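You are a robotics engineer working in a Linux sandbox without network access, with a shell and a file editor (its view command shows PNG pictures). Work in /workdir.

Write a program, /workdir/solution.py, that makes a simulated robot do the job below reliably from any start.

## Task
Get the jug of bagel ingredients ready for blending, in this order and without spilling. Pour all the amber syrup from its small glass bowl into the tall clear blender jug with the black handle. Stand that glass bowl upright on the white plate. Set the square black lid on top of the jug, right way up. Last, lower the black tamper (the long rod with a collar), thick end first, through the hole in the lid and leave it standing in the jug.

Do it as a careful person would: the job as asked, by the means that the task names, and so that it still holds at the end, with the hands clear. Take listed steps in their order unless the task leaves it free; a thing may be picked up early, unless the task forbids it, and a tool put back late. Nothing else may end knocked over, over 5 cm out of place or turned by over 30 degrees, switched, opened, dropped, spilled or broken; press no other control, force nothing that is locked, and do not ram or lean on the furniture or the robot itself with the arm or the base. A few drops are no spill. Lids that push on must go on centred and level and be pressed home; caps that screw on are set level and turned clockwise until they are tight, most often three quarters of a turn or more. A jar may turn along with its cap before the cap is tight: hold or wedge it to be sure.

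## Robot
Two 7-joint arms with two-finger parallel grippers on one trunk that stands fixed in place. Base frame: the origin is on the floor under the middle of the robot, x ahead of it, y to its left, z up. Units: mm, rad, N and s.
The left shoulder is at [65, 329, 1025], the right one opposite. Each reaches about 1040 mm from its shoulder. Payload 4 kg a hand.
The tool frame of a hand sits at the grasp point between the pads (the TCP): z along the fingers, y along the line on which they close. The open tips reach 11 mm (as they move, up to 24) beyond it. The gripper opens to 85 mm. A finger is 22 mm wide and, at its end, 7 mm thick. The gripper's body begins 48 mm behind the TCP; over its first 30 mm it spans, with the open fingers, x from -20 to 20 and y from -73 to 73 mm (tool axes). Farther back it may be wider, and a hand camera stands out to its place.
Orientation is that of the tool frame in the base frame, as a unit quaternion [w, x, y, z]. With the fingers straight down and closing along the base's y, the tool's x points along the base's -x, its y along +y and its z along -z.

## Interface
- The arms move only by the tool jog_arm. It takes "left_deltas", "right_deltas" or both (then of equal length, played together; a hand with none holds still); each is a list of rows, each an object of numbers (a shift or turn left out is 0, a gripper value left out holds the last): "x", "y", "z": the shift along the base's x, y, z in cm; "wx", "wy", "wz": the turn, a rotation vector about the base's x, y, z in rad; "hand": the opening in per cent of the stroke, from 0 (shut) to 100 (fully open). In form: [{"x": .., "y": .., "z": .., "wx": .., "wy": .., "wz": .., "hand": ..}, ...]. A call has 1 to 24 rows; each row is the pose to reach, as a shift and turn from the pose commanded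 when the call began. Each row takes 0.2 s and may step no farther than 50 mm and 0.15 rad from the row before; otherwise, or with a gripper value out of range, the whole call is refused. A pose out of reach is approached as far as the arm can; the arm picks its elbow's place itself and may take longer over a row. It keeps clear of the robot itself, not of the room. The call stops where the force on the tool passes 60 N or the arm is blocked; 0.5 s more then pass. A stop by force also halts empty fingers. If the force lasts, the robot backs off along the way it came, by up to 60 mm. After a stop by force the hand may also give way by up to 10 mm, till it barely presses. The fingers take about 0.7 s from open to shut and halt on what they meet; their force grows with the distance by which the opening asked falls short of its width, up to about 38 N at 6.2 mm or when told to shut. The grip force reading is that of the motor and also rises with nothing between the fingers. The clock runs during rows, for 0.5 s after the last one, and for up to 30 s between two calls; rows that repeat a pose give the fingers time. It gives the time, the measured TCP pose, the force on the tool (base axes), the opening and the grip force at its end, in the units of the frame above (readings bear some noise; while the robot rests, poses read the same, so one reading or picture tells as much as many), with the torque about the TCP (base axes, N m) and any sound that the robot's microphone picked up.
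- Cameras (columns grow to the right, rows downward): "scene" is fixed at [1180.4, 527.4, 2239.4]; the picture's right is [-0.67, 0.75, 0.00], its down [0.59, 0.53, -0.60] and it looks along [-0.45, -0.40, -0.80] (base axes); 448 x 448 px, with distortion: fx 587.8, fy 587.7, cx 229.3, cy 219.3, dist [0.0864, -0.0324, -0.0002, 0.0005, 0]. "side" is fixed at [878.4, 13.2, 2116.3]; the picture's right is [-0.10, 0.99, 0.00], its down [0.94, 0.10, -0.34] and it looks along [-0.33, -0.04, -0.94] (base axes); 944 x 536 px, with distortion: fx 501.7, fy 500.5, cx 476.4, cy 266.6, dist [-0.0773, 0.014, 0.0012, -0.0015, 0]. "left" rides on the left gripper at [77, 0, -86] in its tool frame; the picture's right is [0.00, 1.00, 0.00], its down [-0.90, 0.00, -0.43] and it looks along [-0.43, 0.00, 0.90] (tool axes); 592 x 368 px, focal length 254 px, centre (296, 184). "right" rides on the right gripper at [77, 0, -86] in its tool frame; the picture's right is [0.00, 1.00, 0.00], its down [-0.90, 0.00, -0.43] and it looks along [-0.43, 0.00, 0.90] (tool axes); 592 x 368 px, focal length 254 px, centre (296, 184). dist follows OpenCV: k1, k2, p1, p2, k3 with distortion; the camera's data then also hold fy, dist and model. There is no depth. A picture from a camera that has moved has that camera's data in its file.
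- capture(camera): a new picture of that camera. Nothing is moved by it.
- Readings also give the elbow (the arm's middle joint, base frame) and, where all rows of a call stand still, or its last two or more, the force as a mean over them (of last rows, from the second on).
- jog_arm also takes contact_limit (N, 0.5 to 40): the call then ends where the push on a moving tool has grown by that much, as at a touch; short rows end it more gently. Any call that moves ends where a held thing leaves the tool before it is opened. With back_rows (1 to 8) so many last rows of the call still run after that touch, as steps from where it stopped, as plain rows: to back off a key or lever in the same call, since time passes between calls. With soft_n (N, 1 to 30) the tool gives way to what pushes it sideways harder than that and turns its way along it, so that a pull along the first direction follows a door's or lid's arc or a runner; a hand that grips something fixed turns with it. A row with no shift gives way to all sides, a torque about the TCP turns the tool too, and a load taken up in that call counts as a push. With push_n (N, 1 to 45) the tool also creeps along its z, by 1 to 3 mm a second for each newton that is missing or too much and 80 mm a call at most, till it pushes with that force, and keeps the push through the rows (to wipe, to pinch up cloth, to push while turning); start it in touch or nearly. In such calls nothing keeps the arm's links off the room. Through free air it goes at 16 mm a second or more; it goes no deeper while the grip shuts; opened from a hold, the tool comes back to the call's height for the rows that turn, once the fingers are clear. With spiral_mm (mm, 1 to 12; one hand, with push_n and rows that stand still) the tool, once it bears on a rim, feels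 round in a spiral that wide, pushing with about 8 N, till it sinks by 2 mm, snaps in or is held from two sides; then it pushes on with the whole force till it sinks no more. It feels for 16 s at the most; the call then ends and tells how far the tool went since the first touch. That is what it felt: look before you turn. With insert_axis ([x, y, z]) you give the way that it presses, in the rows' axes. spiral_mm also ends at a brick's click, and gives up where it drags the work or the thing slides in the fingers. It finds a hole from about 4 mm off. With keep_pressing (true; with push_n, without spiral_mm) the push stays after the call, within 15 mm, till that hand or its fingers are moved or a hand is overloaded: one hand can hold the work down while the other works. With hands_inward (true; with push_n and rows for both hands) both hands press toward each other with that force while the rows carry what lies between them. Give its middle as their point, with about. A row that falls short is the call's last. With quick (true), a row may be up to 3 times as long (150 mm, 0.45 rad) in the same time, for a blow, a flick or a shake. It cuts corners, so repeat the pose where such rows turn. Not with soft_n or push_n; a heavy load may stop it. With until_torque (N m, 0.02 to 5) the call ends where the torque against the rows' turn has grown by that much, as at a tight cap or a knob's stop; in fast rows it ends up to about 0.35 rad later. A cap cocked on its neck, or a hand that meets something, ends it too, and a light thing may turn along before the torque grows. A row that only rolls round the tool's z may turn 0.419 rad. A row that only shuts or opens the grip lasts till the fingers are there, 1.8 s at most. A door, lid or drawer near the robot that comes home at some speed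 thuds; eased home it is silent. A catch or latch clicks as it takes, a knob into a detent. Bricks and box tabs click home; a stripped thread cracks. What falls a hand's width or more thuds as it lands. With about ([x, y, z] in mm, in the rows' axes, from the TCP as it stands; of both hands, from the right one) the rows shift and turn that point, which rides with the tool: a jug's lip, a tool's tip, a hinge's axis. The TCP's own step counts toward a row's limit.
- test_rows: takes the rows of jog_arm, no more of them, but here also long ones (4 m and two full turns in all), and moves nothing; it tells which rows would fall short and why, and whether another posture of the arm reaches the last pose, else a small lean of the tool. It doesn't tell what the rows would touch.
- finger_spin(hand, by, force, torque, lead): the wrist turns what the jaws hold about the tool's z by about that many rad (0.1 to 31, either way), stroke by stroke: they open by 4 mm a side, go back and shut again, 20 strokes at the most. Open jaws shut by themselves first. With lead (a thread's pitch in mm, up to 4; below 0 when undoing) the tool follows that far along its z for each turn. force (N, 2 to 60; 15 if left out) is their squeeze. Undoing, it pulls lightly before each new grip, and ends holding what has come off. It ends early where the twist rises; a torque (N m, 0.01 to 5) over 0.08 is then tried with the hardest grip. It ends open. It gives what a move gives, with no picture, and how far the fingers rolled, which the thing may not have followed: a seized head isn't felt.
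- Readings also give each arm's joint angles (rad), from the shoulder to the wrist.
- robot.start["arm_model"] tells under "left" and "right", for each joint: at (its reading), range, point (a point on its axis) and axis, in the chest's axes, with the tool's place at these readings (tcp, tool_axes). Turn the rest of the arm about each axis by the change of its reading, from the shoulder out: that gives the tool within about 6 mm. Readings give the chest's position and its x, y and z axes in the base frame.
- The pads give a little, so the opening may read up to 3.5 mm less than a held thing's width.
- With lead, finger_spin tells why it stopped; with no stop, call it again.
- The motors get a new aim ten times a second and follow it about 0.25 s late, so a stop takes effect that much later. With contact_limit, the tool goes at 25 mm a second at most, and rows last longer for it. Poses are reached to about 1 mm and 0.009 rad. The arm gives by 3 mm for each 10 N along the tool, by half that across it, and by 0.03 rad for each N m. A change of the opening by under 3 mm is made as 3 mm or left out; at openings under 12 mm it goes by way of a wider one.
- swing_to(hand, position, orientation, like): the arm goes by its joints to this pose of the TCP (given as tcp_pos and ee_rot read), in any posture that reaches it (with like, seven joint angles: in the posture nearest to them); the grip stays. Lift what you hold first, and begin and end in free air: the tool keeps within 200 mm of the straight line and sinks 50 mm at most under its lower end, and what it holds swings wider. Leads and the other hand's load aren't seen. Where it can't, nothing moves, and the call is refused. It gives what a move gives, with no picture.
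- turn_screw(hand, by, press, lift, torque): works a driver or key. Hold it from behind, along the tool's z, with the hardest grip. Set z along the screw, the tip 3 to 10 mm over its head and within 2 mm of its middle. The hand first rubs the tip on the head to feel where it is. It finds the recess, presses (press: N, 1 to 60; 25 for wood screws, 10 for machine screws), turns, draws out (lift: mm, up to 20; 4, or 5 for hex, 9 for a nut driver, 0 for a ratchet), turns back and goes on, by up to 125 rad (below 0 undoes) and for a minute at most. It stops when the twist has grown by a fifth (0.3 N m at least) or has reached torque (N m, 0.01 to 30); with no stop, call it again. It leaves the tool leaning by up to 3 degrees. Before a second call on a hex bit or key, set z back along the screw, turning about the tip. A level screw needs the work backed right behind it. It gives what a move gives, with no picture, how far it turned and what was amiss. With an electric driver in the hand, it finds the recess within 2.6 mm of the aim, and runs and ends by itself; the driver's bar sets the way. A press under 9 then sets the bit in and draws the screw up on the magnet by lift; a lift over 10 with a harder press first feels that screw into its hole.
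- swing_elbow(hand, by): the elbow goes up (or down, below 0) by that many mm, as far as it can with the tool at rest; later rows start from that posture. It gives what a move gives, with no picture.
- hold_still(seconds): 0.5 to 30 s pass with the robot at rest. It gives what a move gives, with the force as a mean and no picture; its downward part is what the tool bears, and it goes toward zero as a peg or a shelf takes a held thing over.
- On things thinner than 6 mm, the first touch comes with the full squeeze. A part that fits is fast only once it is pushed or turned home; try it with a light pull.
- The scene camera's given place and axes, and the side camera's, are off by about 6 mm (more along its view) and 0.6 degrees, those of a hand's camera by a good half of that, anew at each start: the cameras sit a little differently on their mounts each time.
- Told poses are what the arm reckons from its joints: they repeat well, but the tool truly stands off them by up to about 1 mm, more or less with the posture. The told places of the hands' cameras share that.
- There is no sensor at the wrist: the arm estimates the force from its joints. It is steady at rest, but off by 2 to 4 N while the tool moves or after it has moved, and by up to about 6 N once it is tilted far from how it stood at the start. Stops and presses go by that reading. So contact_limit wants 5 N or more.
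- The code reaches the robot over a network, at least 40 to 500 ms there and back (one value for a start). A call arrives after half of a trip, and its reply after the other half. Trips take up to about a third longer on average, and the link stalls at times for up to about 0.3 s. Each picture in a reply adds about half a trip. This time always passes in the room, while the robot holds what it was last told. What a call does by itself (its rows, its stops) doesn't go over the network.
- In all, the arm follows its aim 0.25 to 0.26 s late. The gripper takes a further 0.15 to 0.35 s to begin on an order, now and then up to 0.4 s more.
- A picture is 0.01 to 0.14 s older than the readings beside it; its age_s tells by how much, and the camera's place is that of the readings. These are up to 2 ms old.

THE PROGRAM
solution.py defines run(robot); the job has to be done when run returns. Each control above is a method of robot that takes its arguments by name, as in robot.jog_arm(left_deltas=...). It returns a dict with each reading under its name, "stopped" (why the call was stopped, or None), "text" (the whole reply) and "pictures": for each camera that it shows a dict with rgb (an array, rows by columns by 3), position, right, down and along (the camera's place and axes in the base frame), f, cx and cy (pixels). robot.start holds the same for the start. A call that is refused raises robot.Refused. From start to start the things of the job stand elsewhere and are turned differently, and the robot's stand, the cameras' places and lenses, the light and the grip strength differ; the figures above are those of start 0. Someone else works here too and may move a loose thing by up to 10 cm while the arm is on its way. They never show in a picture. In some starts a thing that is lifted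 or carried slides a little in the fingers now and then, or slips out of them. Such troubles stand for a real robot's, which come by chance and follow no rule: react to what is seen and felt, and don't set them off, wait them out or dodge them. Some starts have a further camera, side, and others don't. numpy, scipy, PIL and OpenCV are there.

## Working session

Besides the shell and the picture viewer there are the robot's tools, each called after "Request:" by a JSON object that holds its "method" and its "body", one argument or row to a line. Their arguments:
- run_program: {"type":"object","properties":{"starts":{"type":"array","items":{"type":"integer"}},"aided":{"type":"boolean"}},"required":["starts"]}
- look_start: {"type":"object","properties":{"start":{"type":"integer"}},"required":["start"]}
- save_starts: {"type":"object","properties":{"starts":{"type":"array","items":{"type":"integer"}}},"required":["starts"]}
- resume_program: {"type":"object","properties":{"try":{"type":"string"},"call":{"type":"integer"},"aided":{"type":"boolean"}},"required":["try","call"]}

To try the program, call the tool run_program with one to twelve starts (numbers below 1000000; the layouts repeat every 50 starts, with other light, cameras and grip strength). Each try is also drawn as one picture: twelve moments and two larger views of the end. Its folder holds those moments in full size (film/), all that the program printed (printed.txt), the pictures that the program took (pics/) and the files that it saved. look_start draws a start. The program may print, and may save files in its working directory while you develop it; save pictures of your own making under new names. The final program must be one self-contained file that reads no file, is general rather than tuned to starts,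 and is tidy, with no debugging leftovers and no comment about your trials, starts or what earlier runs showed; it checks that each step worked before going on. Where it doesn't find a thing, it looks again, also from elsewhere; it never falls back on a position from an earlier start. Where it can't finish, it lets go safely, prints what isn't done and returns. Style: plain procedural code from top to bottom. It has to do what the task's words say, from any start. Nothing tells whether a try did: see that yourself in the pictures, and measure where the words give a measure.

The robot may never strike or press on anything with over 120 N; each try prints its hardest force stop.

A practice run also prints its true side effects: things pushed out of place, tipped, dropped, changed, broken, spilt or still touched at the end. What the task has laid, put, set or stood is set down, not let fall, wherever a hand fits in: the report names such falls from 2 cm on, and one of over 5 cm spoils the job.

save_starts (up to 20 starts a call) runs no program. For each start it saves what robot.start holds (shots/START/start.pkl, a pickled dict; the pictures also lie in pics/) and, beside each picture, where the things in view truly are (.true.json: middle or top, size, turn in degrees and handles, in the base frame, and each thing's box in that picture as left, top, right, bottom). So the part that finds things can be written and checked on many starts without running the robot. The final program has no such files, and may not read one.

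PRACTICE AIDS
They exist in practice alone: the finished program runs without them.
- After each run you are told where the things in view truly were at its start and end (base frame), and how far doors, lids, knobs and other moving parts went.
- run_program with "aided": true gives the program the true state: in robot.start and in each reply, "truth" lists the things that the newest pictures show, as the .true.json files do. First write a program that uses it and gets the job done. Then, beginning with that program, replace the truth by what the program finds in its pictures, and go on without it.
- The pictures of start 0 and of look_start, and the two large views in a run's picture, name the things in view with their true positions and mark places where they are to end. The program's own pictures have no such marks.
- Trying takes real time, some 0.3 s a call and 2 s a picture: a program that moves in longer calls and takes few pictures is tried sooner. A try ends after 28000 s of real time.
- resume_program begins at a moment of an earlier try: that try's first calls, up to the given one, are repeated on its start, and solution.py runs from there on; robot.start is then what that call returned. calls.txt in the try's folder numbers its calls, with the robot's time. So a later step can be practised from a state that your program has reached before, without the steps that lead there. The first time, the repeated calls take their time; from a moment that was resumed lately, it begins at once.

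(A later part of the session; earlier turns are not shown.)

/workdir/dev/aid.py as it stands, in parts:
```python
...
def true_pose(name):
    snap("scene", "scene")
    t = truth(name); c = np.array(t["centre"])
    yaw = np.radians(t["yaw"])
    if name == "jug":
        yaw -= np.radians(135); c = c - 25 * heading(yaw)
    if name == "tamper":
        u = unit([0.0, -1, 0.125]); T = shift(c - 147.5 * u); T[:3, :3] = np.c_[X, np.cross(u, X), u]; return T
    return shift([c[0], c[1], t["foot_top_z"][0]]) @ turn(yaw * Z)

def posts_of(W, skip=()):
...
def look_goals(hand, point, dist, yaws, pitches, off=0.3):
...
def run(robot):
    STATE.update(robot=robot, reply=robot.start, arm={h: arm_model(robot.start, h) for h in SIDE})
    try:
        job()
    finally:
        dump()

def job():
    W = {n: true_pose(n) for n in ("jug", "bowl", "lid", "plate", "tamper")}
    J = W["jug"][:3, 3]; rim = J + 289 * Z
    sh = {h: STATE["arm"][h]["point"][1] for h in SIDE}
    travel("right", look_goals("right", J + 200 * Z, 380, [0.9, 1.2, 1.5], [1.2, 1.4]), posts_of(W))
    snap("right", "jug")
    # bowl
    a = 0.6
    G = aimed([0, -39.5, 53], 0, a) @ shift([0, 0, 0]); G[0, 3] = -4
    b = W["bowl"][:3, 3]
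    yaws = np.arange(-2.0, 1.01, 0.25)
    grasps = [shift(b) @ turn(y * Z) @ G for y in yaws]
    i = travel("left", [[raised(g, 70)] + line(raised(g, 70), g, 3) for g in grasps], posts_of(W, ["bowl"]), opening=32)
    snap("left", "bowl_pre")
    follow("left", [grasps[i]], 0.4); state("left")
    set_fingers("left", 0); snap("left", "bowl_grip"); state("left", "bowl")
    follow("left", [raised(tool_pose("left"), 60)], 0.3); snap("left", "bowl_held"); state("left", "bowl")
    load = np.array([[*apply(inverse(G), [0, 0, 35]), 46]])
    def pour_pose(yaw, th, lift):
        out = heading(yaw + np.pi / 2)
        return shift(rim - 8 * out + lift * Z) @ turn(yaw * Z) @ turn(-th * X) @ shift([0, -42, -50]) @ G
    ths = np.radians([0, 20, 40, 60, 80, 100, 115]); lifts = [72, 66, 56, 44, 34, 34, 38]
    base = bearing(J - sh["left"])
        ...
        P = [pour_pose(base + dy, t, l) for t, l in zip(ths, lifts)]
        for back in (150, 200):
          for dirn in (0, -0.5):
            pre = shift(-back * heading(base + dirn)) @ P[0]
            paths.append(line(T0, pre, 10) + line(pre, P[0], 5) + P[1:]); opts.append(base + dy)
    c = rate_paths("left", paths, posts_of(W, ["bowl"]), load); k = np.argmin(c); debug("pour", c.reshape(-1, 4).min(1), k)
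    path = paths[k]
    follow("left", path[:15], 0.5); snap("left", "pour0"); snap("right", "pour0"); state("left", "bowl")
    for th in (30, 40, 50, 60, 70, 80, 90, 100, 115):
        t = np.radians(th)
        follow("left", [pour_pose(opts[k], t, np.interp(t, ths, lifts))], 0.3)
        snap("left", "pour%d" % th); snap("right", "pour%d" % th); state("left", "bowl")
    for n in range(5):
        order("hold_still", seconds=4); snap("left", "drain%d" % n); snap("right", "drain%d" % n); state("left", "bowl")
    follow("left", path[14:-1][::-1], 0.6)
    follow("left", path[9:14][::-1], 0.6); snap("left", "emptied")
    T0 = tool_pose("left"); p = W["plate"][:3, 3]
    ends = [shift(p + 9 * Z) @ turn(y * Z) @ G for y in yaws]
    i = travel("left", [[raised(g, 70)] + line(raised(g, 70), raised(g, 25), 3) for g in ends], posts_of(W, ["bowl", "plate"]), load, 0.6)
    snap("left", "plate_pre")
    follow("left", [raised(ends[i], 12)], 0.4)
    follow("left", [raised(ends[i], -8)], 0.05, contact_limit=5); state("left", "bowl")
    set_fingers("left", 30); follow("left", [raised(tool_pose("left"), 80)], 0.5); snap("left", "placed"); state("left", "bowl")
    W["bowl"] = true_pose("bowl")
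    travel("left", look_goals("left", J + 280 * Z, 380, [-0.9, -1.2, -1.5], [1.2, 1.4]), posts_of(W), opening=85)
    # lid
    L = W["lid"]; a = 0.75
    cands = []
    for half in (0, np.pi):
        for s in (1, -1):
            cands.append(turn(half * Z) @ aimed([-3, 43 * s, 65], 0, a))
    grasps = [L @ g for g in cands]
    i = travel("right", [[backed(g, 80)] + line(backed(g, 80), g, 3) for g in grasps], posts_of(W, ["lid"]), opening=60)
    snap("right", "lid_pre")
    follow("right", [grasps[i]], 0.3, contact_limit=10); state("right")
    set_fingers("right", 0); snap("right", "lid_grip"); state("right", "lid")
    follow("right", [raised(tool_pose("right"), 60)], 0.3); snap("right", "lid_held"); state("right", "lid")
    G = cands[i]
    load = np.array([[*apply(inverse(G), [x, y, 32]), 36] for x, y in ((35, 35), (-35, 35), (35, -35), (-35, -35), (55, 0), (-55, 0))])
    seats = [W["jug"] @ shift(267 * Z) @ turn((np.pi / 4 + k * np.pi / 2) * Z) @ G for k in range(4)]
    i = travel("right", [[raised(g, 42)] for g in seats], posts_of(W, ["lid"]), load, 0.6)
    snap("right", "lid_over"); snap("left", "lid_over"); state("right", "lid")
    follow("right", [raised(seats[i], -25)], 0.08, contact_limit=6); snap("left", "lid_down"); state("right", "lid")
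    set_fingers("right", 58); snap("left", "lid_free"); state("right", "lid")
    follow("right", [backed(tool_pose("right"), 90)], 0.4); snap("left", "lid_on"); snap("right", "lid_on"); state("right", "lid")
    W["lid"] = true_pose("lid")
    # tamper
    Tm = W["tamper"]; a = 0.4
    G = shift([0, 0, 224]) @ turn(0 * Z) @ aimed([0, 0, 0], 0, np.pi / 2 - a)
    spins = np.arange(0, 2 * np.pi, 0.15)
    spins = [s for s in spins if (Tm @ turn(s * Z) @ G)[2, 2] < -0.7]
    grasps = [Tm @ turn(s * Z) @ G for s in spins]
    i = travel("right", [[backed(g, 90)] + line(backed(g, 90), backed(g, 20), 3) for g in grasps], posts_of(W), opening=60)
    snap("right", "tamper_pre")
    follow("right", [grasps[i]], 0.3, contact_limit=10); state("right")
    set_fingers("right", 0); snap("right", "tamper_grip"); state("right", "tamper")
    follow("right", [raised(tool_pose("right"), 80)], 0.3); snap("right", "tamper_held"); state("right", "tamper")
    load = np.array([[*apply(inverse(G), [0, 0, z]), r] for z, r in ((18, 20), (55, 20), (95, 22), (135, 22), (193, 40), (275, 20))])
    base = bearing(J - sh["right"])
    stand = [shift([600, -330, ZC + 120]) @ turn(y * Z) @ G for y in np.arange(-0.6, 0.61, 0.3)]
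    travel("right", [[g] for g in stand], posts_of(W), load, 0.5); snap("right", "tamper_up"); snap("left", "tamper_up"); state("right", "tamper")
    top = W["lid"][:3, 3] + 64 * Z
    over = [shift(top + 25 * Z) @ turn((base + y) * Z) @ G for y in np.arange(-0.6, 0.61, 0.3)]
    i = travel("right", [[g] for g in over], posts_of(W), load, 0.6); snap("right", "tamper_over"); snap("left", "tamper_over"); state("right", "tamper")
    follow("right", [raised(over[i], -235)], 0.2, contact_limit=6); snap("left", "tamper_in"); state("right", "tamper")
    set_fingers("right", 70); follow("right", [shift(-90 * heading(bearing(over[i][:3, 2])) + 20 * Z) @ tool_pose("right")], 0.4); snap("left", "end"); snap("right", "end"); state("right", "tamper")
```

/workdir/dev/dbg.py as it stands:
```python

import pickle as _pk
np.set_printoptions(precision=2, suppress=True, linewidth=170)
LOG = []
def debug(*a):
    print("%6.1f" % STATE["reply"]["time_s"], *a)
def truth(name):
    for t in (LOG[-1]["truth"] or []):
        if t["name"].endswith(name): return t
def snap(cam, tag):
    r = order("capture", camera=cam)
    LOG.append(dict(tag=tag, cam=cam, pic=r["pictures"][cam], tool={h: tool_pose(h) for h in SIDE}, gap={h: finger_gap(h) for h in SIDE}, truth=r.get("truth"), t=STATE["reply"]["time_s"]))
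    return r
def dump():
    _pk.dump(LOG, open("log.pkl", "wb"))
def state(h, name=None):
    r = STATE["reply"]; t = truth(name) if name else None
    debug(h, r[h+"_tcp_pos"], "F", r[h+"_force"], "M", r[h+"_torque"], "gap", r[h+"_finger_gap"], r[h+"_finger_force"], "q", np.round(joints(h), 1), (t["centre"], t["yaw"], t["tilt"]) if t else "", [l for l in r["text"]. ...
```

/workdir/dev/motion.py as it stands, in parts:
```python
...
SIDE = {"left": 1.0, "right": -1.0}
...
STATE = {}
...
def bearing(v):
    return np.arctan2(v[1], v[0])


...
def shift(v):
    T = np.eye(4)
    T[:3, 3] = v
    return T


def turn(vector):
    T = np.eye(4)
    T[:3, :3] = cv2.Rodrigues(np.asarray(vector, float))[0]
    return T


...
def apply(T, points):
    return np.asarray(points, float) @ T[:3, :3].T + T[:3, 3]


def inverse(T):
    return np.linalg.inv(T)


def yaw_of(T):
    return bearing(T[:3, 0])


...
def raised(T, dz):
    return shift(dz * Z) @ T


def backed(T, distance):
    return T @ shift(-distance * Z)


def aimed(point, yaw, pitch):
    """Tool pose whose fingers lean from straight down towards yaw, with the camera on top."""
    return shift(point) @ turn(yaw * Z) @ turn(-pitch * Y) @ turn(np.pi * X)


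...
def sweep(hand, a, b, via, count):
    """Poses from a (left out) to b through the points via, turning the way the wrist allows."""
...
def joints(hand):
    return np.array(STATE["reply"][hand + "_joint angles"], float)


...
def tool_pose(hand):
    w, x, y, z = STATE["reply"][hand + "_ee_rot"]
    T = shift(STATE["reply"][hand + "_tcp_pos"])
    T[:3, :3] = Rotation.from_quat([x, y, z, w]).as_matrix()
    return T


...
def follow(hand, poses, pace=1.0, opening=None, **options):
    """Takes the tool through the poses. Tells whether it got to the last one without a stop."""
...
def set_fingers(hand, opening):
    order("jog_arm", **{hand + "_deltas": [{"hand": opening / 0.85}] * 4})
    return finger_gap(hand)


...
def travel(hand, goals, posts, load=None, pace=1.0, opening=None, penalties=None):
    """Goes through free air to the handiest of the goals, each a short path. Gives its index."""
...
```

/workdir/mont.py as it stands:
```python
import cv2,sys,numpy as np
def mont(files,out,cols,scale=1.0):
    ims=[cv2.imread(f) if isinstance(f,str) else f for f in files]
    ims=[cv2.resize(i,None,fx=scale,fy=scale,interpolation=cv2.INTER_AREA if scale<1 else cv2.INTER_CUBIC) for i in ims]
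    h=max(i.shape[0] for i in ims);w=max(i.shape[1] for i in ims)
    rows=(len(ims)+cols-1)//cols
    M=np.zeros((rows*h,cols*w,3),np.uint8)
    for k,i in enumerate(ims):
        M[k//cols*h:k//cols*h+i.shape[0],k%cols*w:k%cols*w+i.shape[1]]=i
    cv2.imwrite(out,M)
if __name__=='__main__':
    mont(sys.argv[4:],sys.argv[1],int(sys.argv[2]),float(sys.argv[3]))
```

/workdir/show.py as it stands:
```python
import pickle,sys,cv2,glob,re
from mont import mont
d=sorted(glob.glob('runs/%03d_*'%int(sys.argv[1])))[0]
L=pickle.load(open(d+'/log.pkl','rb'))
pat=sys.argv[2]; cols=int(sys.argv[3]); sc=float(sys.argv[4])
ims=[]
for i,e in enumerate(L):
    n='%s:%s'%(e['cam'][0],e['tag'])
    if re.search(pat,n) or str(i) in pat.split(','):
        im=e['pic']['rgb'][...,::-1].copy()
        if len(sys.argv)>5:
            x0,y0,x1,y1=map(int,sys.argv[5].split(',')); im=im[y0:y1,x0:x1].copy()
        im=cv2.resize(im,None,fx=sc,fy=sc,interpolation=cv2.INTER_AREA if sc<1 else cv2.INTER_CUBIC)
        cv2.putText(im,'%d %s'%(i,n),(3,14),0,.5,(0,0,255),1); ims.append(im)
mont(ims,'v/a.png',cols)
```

View /workdir/v/a.png

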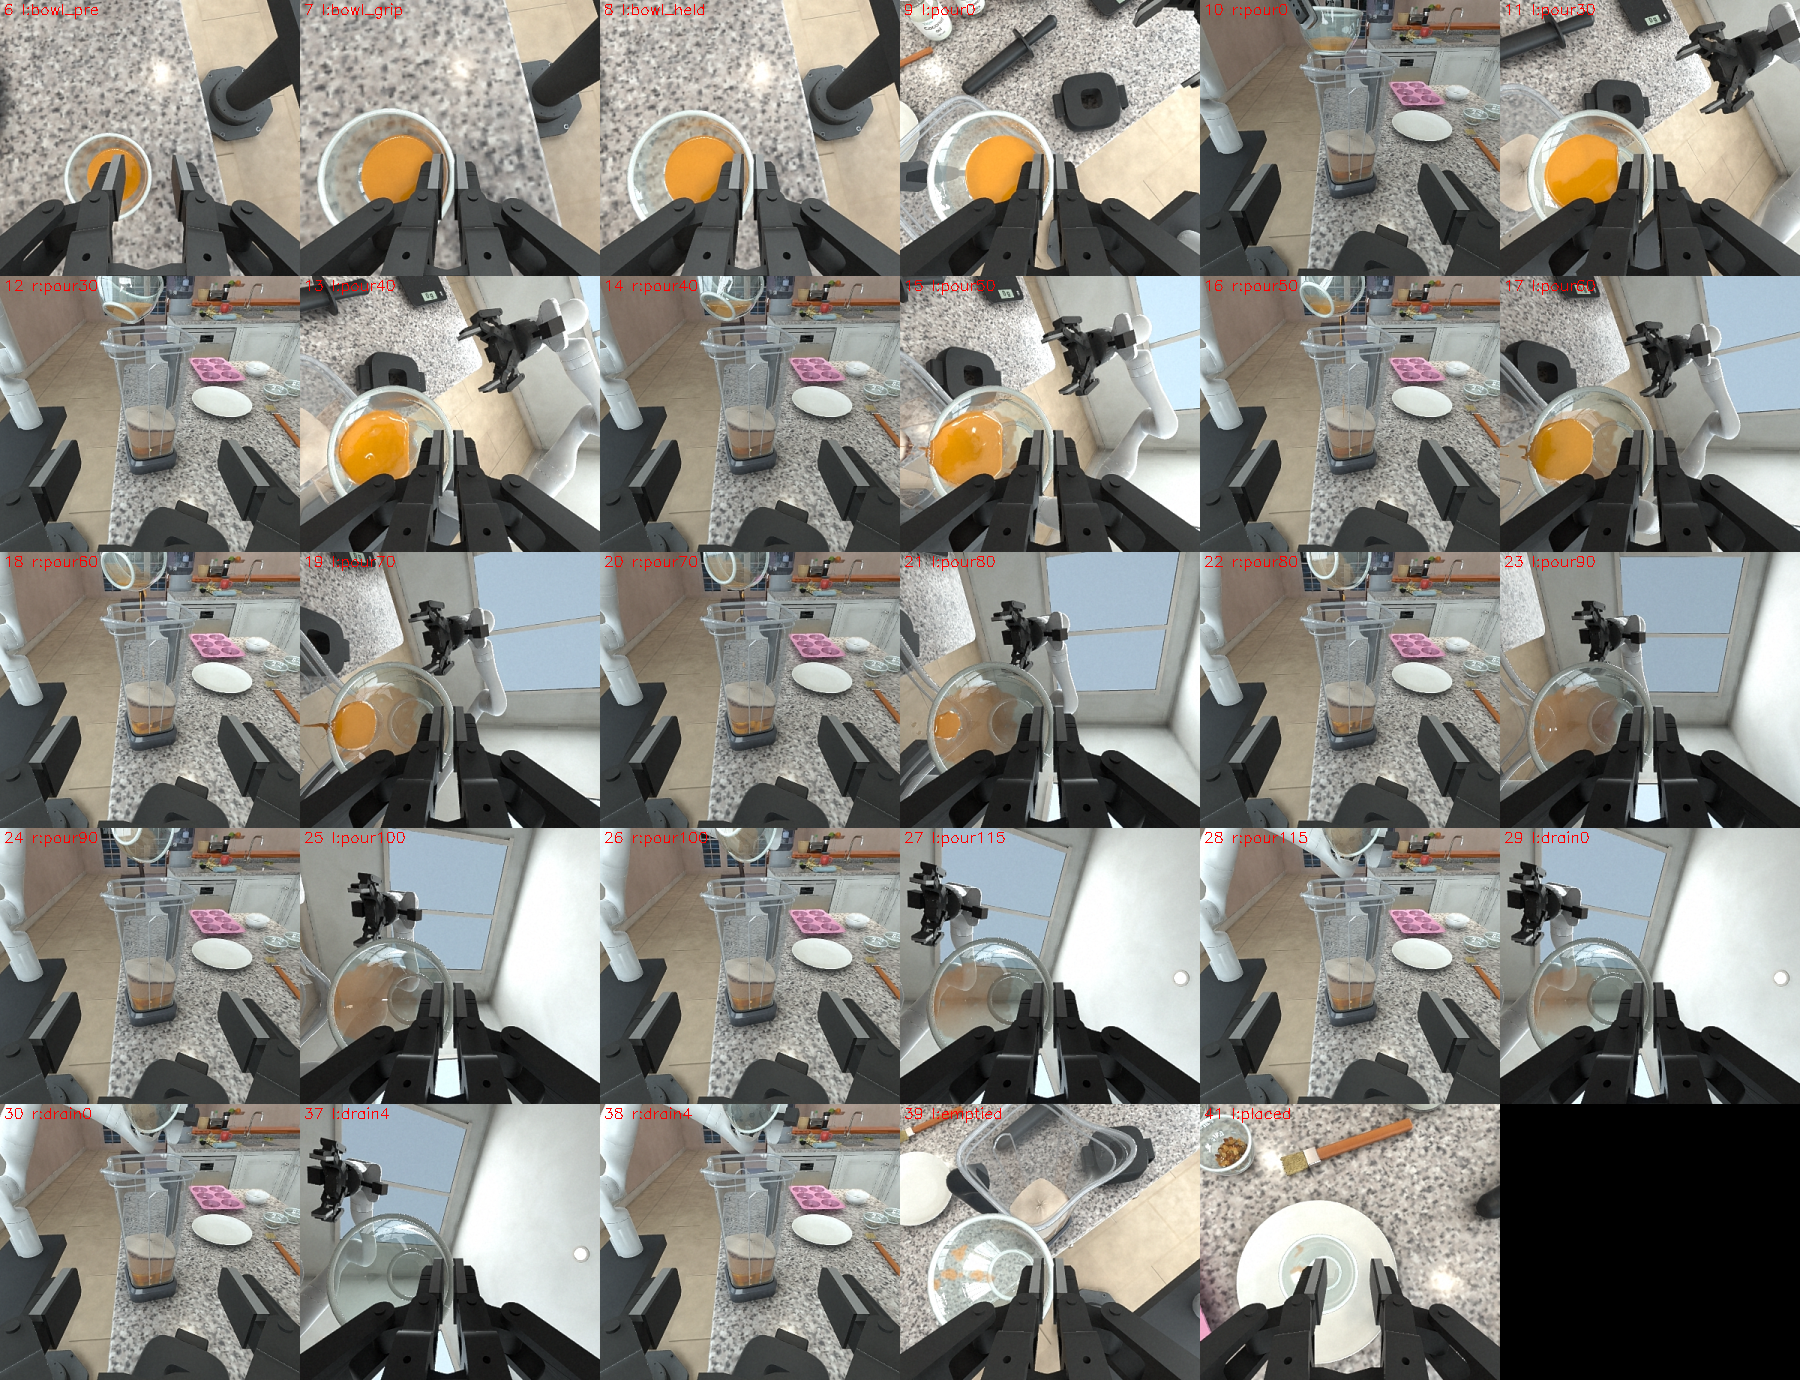

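```bash
cd /workdir; python3 show.py 6 'lid_|tamper_|end' 5 0.8 46,0,546,368
```

```text
(no output)
```

View /workdir/v/a.png

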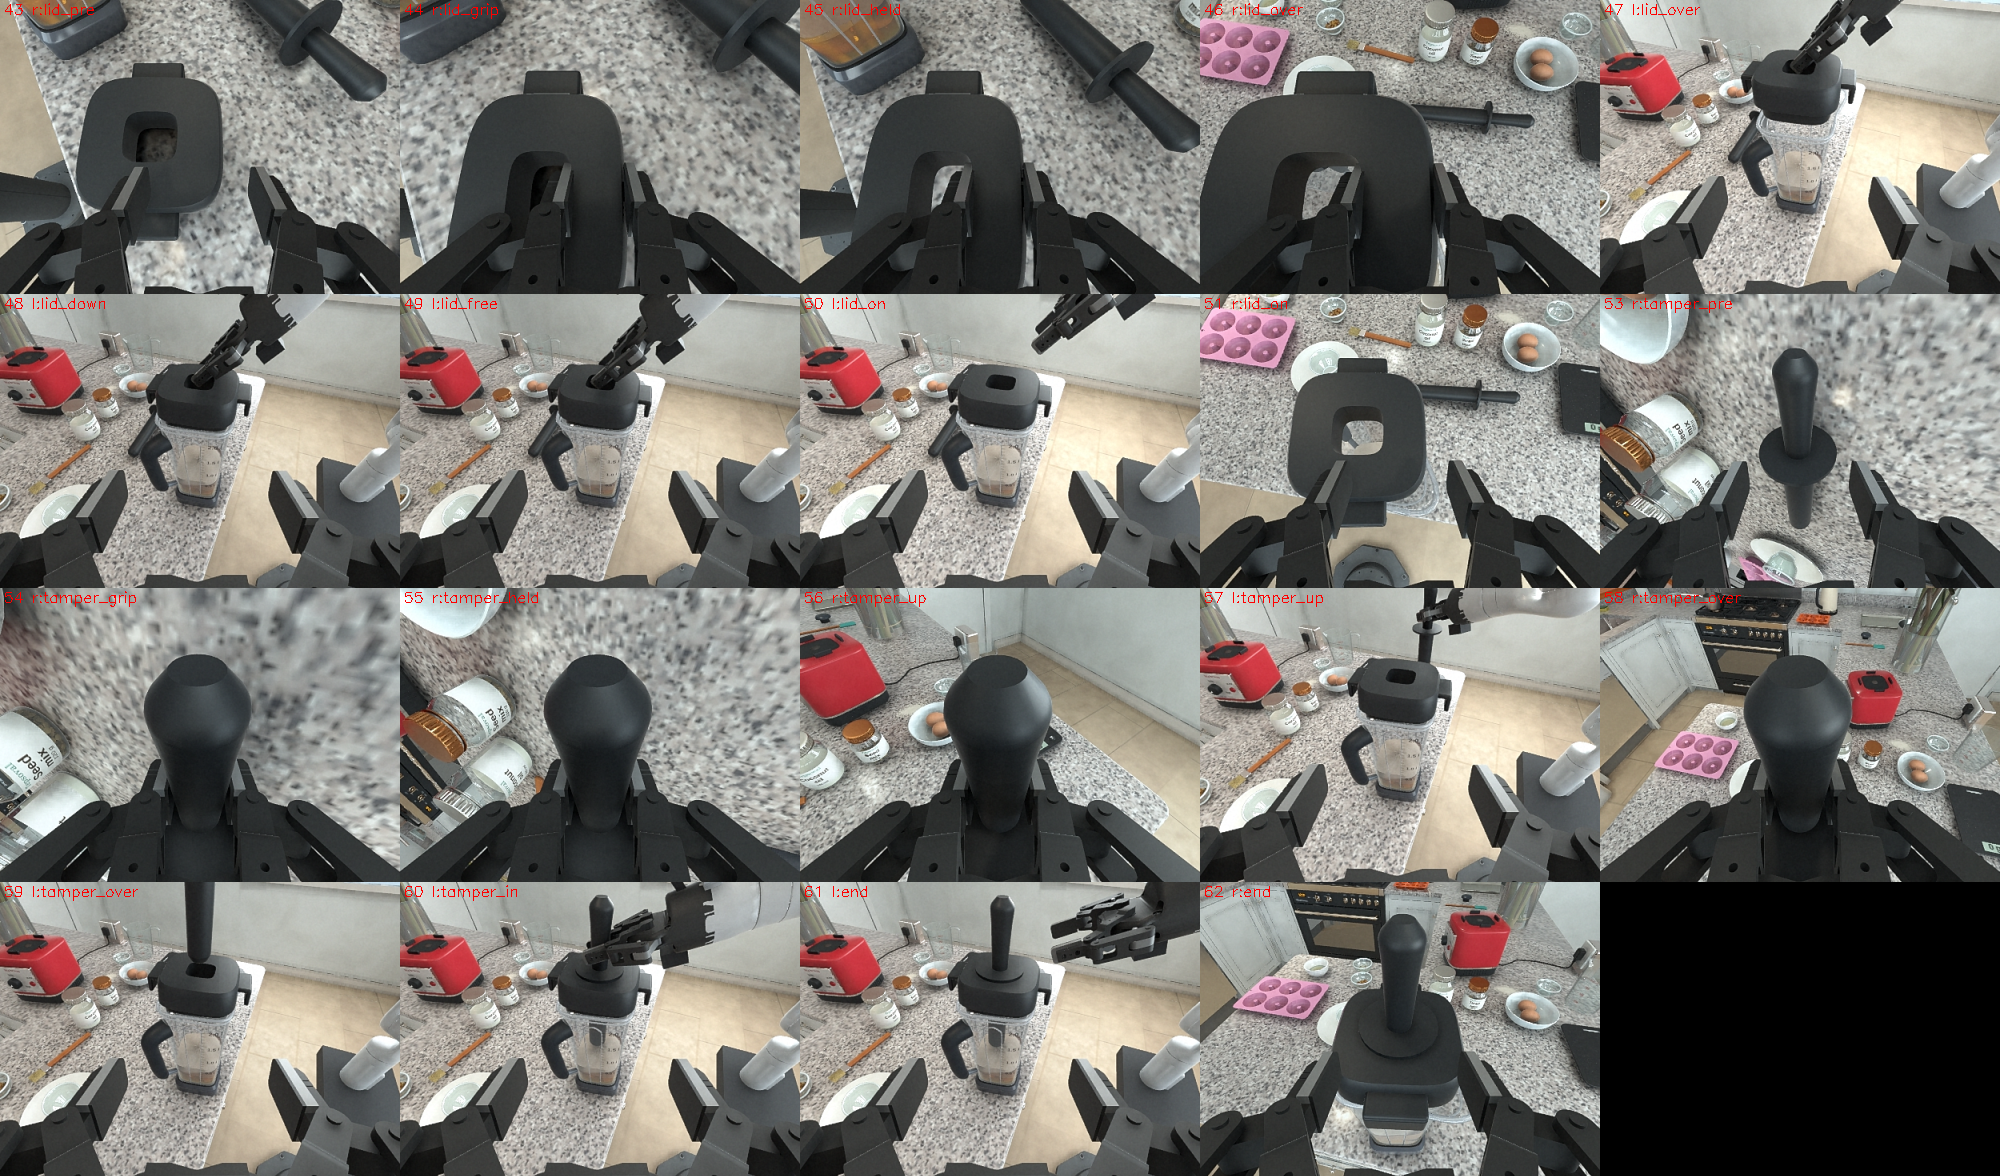

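```bash
cd /workdir; grep -n -E " 12[2-9]\.| 13[0-5]\." runs/006_start2/calls.txt; cat > dev/x1.py <<'E'

def job():
    T0 = tool_pose("right")
    snap("left", "a"); state("right", "lid")
    R = turn(np.radians(10) * Z)[:3, :3]
    for d in ((0, 0), (0, -2), (0, -4), (0, 2), (2, 0), (-2, 0), (0, -1)):
        T = shift(R @ [*d, 0]) @ T0
        follow("right", [raised(T, -15)], 0.3)
        follow("right", [raised(T, -60)], 0.04, contact_limit=12); snap("left", "d"); debug(d); state("right", "lid")
        if d != (0, -1): follow("right", [raised(T, -15)], 0.3)
    set_fingers("right", 50); snap("left", "lid_free"); state("right", "lid")
    follow("right", [backed(tool_pose("right"), 60)], 0.4); set_fingers("right", 0)
    c = np.array(truth("lid")["centre"]) + 32 * Z
    yaw = bearing(T0[:3, 2])
    for d in ((0, 40), (0, -40), (40, 0), (-40, 0)):
        T = aimed(c + R @ [*d, 40], yaw, 0.7)
        follow("right", [T], 0.5)
        follow("right", [raised(T, -35)], 0.05, contact_limit=15); snap("left", "p"); debug(d); state("right", "lid")
        follow("right", [T], 0.5); snap("left", "p"); state("right", "lid")
    follow("right", [backed(tool_pose("right"), 60)], 0.4)
    W = {n: true_pose(n) for n in ("jug", "bowl", "lid", "plate", "tamper")}
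    for y in (-1.4, -0.7):
        travel("left", look_goals("left", c - 45 * Z, 230, [y], [1.7], 0.15), posts_of(W)); snap("left", "side")
E
cat dev/motion.py dev/dbg.py dev/aid.py dev/x1.py | sed 's/debug("short".*/pass/; s/, "q", np.round(joints(h), 1)//; s/ or "stopped" in l//' > solution.py
```

```text
80:80 122.0 s jog_arm
81:81 122.2 s capture
82:82 128.4 s jog_arm
83:83 128.7 s capture
84:84 129.0 s capture
85:85 132.7 s jog_arm
86:86 132.9 s capture
87:87 135.1 s jog_arm
88:88 135.3 s capture
```

Request:
{"method": "resume_program", "body": {
  "try": "006_start2",
  "call": 82,
  "aided": true
}}

```text
start 2: the program crashed; ended at 224 s after 63 calls; force stops 0; side effects: none; picture: runs/007_start2/film.png
truly, at the start (base frame, mm): glass syrup bowl middle [607.0, 295.0, 935.0], turned 151.0 degrees; blender jug middle [581.0, -22.0, 1055.0], turned -170.0 degrees; side plate middle [830.0, 170.0, 920.0], turned -90.0 degrees; blender lid middle [587.0, -289.0, 942.0], turned 62.0 degrees; blender tamper middle [805.0, -207.0, 944.0], turned -142.0 degrees
truly, at the end (base frame, mm): glass syrup bowl middle [831.0, 161.0, 941.0], turned -144.0 degrees; blender jug middle [581.0, -21.0, 1055.0], turned -168.0 degrees; side plate middle [830.0, 170.0, 920.0], turned -90.0 degrees; blender lid middle [565.0, -43.0, 1220.0], turned 9.0 degrees; blender tamper middle [805.0, -207.0, 944.0], turned -142.0 degrees
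truly, parts that move: baking unit top drawer slides from 0 (shut) to 380 (open) mm: 0 at the start, 0 to 0 on the way, 0 at the end; bowl cupboard drawer slides from 0 (shut) to 380 (open) mm: 0 at the start, 0 to 0 on the way, 0 at the end; kitchen scale tare button slides from 0 (shut) to 2 (open) mm: -0 at the start, -0 to -0 on the way, -0 at the end
-2.7, 10.2] M [0.83, 0.35, -0.22] gap 40.0 23.6 ([566.0, -38.0, 1227.0], 10.0, 5) []
 168.1 (2, 0)
 168.1 right [572.6, -84.6, 1255.1] F [-2.6, -2.2, -0.8] M [0.11, -0.23, -0.16] gap 40.0 24.1 ([567.0, -39.0, 1227.0], 11.0, 5) []
 174.4 (-2, 0)
 174.4 right [570.7, -85.1, 1258.6] F [0.7, 0.1, -0.8] M [0.08, -0.21, -0.42] gap 39.5 24.1 ([565.0, -40.0, 1229.0], 9.0, 4) []
 180.7 (0, -1)
 180.7 right [571.3, -86.3, 1253.4] F [-1.5, -2.8, 8.7] M [0.79, 0.32, 0.02] gap 39.5 23.6 ([565.0, -41.0, 1226.0], 10.0, 5) []
 183.9 right [571.9, -87.4, 1253.3] F [-2.3, -1.2, -1.7] M [-0.05, -0.33, -0.13] gap 49.9 0.0 ([567.0, -44.0, 1219.0], 11.0, 10) []
 193.5 (0, 40)
 193.5 right [559.8, -5.1, 1287.0] F [-1.2, -1.4, 0.5] M [-0.04, -0.19, -0.18] gap 0.0 17.8 ([565.0, -43.0, 1220.0], 9.0, 12) []
 194.7 right [559.8, -4.1, 1290.1] F [-1.0, -1.3, -0.9] M [0.05, -0.25, -0.2] gap 0.0 18.1 ([565.0, -43.0, 1220.0], 9.0, 12) []
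 201.5 (0, -40)
 201.5 right [574.4, -84.2, 1269.6] F [-1.5, -0.5, 0.4] M [-0.14, -0.07, -0.12] gap 0.0 17.6 ([565.0, -44.0, 1220.0], 9.0, 12) []
 202.9 right [576.0, -82.3, 1290.0] F [-2.0, 0.1, 0.3] M [-0.1, -0.11, -0.31] gap 0.0 18.0 ([565.0, -44.0, 1220.0], 9.0, 12) []
 208.7 (40, 0)
 208.7 right [606.1, -38.4, 1277.8] F [-2.8, -0.3, -0.2] M [-0.11, -0.3, -0.24] gap 0.0 18.0 ([565.0, -44.0, 1220.0], 9.0, 12) []
 209.9 right [606.6, -35.8, 1289.2] F [-1.3, 0.0, -0.8] M [-0.01, -0.2, -0.3] gap 0.0 18.1 ([565.0, -44.0, 1220.0], 9.0, 12) []
 215.8 (-40, 0)
 215.8 right [527.5, -51.7, 1278.9] F [-2.2, -0.7, 0.6] M [-0.12, -0.22, -0.23] gap 0.0 17.1 ([565.0, -43.0, 1220.0], 9.0, 12) []
 217.1 right [527.8, -50.2, 1290.2] F [-2.0, 0.1, -1.5] M [-0.01, -0.3, -0.27] gap 0.0 18.3 ([565.0, -43.0, 1220.0], 9.0, 12) []
 219.3 travel left 0 0 5.6 4 5
 223.1 travel left 0 3 411.6 0 5
Traceback (most recent call last):
  File "solution.py", line 365, in run
    job()
    ~~~^^
  File "solution.py", line 483, in job
    travel("left", look_goals("left", c - 45 * Z, 230, [y], [1.7], 0.15), posts_of(W)); snap("left", "side")
    ~~~~~~^^^^^^^^^^^^^^^^^^^^^^^^^^^^^^^^^^^^^^^^^^^^^^^^^^^^^^^^^^^^^^^^^^^^^^^^^^^^
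  File "solution.py", line 312, in travel
    raise Stuck("the %s arm finds no clear way" % hand)
<run_path>.Stuck: the left arm finds no clear way
```

```bash
cd /workdir; head -12 runs/007_start2/printed.txt | cut -c1-150; python3 show.py 7 'l:(a|d|side|lid_free)$' 5 2 200,40,390,200
```

```text
 128.4 right [571.3, -84.9, 1283.4] F [-2.2, -1.2, -2.4] M [0.0, -0.3, -0.26] gap 38.5 24.4 ([566.0, -41.0, 1251.0], 10.0, 0) []
 136.7 (0, 0)
 136.7 right [571.1, -86.1, 1245.0] F [-2.2, -3.1, 0.9] M [0.1, -0.06, -0.31] gap 39.3 23.5 ([566.0, -41.0, 1214.0], 10.0, 2) []
 145.8 (0, -2)
 145.8 right [571.6, -87.2, 1244.1] F [-1.6, -3.5, 1.0] M [0.24, -0.3, -0.17] gap 39.3 23.9 ([566.0, -43.0, 1213.0], 11.0, 2) []
 155.1 (0, -4)
 155.1 right [571.8, -88.8, 1243.6] F [-0.6, -2.9, 1.8] M [0.07, -0.09, -0.32] gap 39.3 23.9 ([567.0, -44.0, 1212.0], 11.0, 2) []
 161.6 (0, 2)
 161.6 right [571.4, -83.4, 1254.6] F [0.2, -2.7, 10.2] M [0.83, 0.35, -0.22] gap 40.0 23.6 ([566.0, -38.0, 1227.0], 10.0, 5) []
 168.1 (2, 0)
 168.1 right [572.6, -84.6, 1255.1] F [-2.6, -2.2, -0.8] M [0.11, -0.23, -0.16] gap 40.0 24.1 ([567.0, -39.0, 1227.0], 11.0, 5) []
 174.4 (-2, 0)
```

View /workdir/v/a.png

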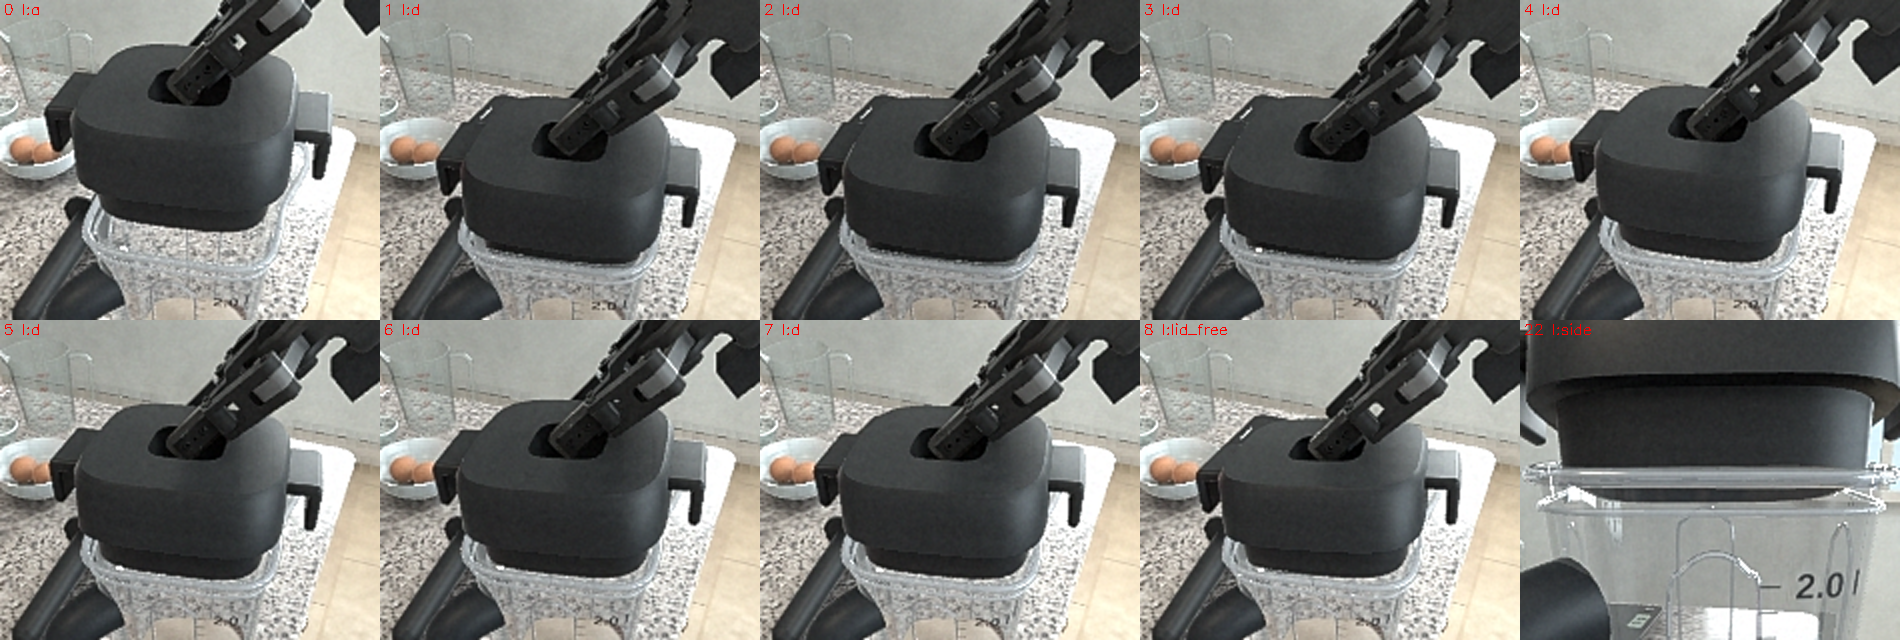

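```bash
cd /workdir; cat > dev/x1.py <<'E'

def job():
    T0 = tool_pose("right")
    snap("left", "a")
    R = turn(np.radians(10) * Z)[:3, :3]
    t = truth("lid"); L0 = shift(np.array(t["centre"]) - 32 * Z) @ turn(np.radians(t["yaw"]) * Z)
    G = inverse(L0) @ T0
    for d in ((0, -2), (0, -4), (2, -2), (-2, -2), (0, -6), (0, 0), (4, -2), (-4, -2)):
        Jp = true_pose("jug")
        T = shift([*Jp[:2, 3], 1177]) @ turn((yaw_of(Jp) - np.pi / 4) * Z) @ shift([*d, 0]) @ G
        follow("right", [raised(T, 28)], 0.3); snap("left", "o"); a = truth("lid")
        follow("right", [raised(T, -15)], 0.04, contact_limit=10); snap("left", "d"); b = truth("lid")
        set_fingers("right", 52); snap("left", "f"); c = truth("lid"); j = true_pose("jug")
        print(d, Jp[:2, 3], j[:2, 3], *[(t["centre"], t["yaw"], t["tilt"]) for t in (a, b, c)])
        L = shift(np.array(c["centre"]) - 32 * Z) @ turn(np.radians(c["yaw"]) * Z)
        follow("right", [L @ G], 0.1); set_fingers("right", 0); follow("right", [raised(L @ G, 30)], 0.2)
E
cat dev/motion.py dev/dbg.py dev/aid.py dev/x1.py | sed 's/debug("short".*/pass/; s/, "q", np.round(joints(h), 1)//; s/ or "stopped" in l//' > solution.py
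```

```text
(no output)
```

Request:
{"method": "resume_program", "body": {
  "try": "006_start2",
  "call": 82,
  "aided": true
}}

```text
start 2: the program ran to its end; ended at 256 s after 96 calls; force stops 0; side effects: blender lid is still touched; picture: runs/008_start2/film.png
truly, at the start (base frame, mm): glass syrup bowl middle [607.0, 295.0, 935.0], turned 151.0 degrees; blender jug middle [581.0, -22.0, 1055.0], turned -170.0 degrees; side plate middle [830.0, 170.0, 920.0], turned -90.0 degrees; blender lid middle [587.0, -289.0, 942.0], turned 62.0 degrees; blender tamper middle [805.0, -207.0, 944.0], turned -142.0 degrees
truly, at the end (base frame, mm): glass syrup bowl middle [831.0, 161.0, 941.0], turned -144.0 degrees; blender jug middle [584.0, -22.0, 1055.0], turned -166.0 degrees; side plate middle [830.0, 170.0, 920.0], turned -90.0 degrees; blender lid middle [570.0, -44.0, 1241.0], turned 14.0 degrees; blender tamper middle [805.0, -207.0, 944.0], turned -142.0 degrees
(0, -2) [566.66 -42.48] [567.02 -42.73] ([567.0, -45.0, 1236.0], 10.0, 0) ([566.0, -45.0, 1214.0], 10.0, 2) ([566.0, -46.0, 1212.0], 10.0, 3)
(0, -4) [568.02 -42.73] [568.38 -42.97] ([568.0, -47.0, 1237.0], 11.0, 3) ([568.0, -46.0, 1212.0], 12.0, 4) ([567.0, -47.0, 1212.0], 12.0, 3)
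(2, -2) [568.38 -42.97] [569.75 -44.2 ] ([570.0, -43.0, 1237.0], 12.0, 4) ([569.0, -45.0, 1215.0], 13.0, 5) ([569.0, -47.0, 1213.0], 13.0, 4)
(-2, -2) [569.75 -43.2 ] [569.75 -43.2 ] ([567.0, -46.0, 1237.0], 14.0, 4) ([567.0, -45.0, 1212.0], 14.0, 4) ([567.0, -47.0, 1212.0], 13.0, 4)
(0, -6) [569.75 -43.2 ] [569.75 -43.2 ] ([571.0, -49.0, 1236.0], 14.0, 4) ([570.0, -47.0, 1213.0], 14.0, 4) ([570.0, -47.0, 1213.0], 14.0, 4)
(0, 0) [569.75 -43.2 ] [570.12 -43.43] ([569.0, -43.0, 1236.0], 13.0, 3) ([569.0, -43.0, 1213.0], 13.0, 4) ([569.0, -47.0, 1212.0], 13.0, 3)
(4, -2) [570.12 -43.43] [570.12 -43.43] ([575.0, -44.0, 1236.0], 14.0, 3) ([574.0, -44.0, 1230.0], 15.0, 4) ([573.0, -44.0, 1223.0], 15.0, 9)
(-4, -2) [571.12 -43.43] [570.12 -44.43] ([568.0, -46.0, 1238.0], 14.0, 9) ([568.0, -47.0, 1213.0], 13.0, 4) ([569.0, -47.0, 1212.0], 13.0, 3)
```

```bash
cd /workdir; python3 - <<'E'
s=open('dev/dbg.py').read()
s=s.replace('''    print("%6.1f" % STATE["reply"]["time_s"], *a)''','''    print("%6.1f" % STATE["reply"]["time_s"], *a, file=_F, flush=True)''').replace('LOG = []','LOG = []\n_F = open("dbg.txt", "w")')
s=s.replace('''"F", r[h+"_force"], "M", r[h+"_torque"], ''','"F", r[h+"_force"], ').replace('"q", np.round(joints(h), 1), ','').replace('''[l for l in r["text"].split("\\n") if "sound" in l or "heard" in l or "stopped" in l]''','LOG[-1]["tag"]')
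s+='''
_order = order
def order(name, **a):
    r = _order(name, **a)
    odd = [l[:160] for l in r["text"].split("\\n") if not l.startswith(("left_", "right_", "time_s", "chest", "left joints allow", "right joints allow"))] if name != "capture" else []
    if odd: debug("   >>", name, odd)
    return r
'''
open('dev/dbg.py','w').write(s)
s=open('dev/aid.py').read()
s=s.replace('''    snap("scene", "scene")
    t = truth(name); c''','''    if LOG == [] or LOG[-1]["cam"] != "scene" or LOG[-1]["t"] != STATE["reply"]["time_s"]: snap("scene", "scene")
    t = truth(name); c''')
s=s.replace('''    travel("right", look_goals("right", J + 200 * Z, 380, [0.9, 1.2, 1.5], [1.2, 1.4]), posts_of(W))
    snap("right", "jug")
''','''    for h in SIDE:
        s = SIDE[h]
        LOG.append(dict(tag="cal", cam=h, pic=STATE["robot"].start["pictures"][h], tool={h: tool_pose(h) for h in SIDE}, gap={h: 85 for h in SIDE}, truth=None, t=0))
        for p, twist, lean in (([560, 350, 1150], -2.7, [0, 0.1, 0]), ([600, 330, 1150], -1.4, [-0.3, -0.1, 0]), ([570, 350, 1130], 0, [0, -0.3, 0]), ([450, 300, 1250], -0.35, [-0.2, -0.7, 0])):
            T = shift(np.array(p) * [1, s, 1]) @ turn(np.array(lean) * [s, 1, 1]) @ turn(s * twist * Z) @ turn(np.pi * X)
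            follow(h, sweep(h, tool_pose(h), T, [], 8)); snap(h, "cal")
    W = {n: true_pose(n) for n in ("jug", "bowl", "lid", "plate", "tamper")}
    J = W["jug"][:3, 3]; rim = J + 289 * Z
    travel("left", look_goals("left", J + 230 * Z, 370, [-0.8, -1.1, -1.4], [1.3]), posts_of(W)); snap("left", "jug")
    travel("right", look_goals("right", J + 230 * Z, 370, [0.8, 1.1, 1.4], [1.3]), posts_of(W))
    snap("right", "jug")
    travel("left", look_goals("left", W["bowl"][:3, 3] + 40 * Z, 230, [-1, -0.5, 0], [0.45], 0.35), posts_of(W)); snap("left", "bowl_look")
''')
s=s.replace('''    snap("left", "bowl_pre")
''','''    snap("left", "bowl_pre"); state("left", "bowl")
    d = true_pose("bowl")[:3, 3] - b; debug("moved", d); grasps[i] = shift(d) @ grasps[i]; follow("left", [raised(grasps[i], 70)])
''')
s=s.replace('G[0, 3] = -4','G[0, 3] = -4; G = shift([0, -39.5, 47]) @ turn(-0.09 * X) @ shift([0, 39.5, -47]) @ G')
a=s.index('    for th in (30'); b=s.index('    follow("left", path[14:-1]')
s=s[:a]+'''    debug("jug moved", true_pose("jug")[:3, 3] - J)
    follow("left", path[15:], 0.3); snap("left", "pour115"); snap("right", "pour115"); state("left", "bowl")
    order("hold_still", seconds=15); snap("left", "drain"); state("left", "bowl")
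'''+s[b:]
s=s.replace('''    T0 = tool_pose("left"); p = W["plate"][:3, 3]''','''    T0 = tool_pose("left"); W["plate"] = true_pose("plate"); p = W["plate"][:3, 3]''')
s=s.replace('''    travel("left", look_goals("left", J + 280 * Z, 380, [-0.9, -1.2, -1.5], [1.2, 1.4]), posts_of(W), opening=85)
''','''    W = {n: true_pose(n) for n in ("jug", "bowl", "lid", "plate", "tamper")}; J = W["jug"][:3, 3]
    travel("left", look_goals("left", W["bowl"][:3, 3] + 40 * Z, 230, [-1, -0.5, 0], [0.6], 0.35), posts_of(W), opening=85); snap("left", "placed_look")
    travel("left", look_goals("left", J + 260 * Z, 370, [-0.8, -1.1, -1.4], [1.3]), posts_of(W), opening=85); snap("left", "jug2")
    travel("right", look_goals("right", W["lid"][:3, 3] + 50 * Z, 280, [-0.5, 0, 0.5, 1], [0.45], 0.3), posts_of(W)); snap("right", "lid_look")
''')
s=s.replace('''    snap("right", "lid_pre")
''','''    snap("right", "lid_pre"); state("right", "lid")
    L2 = true_pose("lid"); debug("moved", L2[:3, 3] - L[:3, 3]); grasps[i] = L2 @ cands[i]; follow("right", [raised(backed(grasps[i], 80), 10)])
''')
s=s.replace('''    seats = [W["jug"] @''','''    W["jug"] = true_pose("jug")
    seats = [shift([0.5, -1, 0]) @ W["jug"] @''')
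s=s.replace('''    Tm = W["tamper"]; a = 0.4''','''    Tm = true_pose("tamper"); a = 0.4
    travel("right", look_goals("right", apply(Tm, [0, 0, 170]), 300, [-0.5, 0, 0.5], [0.7], 0.3), posts_of(W), opening=85); snap("right", "tamper_look")''')
s=s.replace('''    snap("right", "tamper_pre")
''','''    snap("right", "tamper_pre"); state("right", "tamper")
''')
s=s.replace('''    top = W["lid"]''','''    travel("left", look_goals("left", J + 380 * Z, 370, [-0.8, -1.1, -1.4], [1.55]), posts_of(W))
    top = W["lid"]''')
s=s.replace('''    finally:
        dump()''','''    except Stuck as e:
        print(e)
    finally:
        dump()''')
open('dev/aid.py','w').write(s)
E
cat dev/motion.py dev/dbg.py dev/aid.py > solution.py
```

```text
(no output)
```

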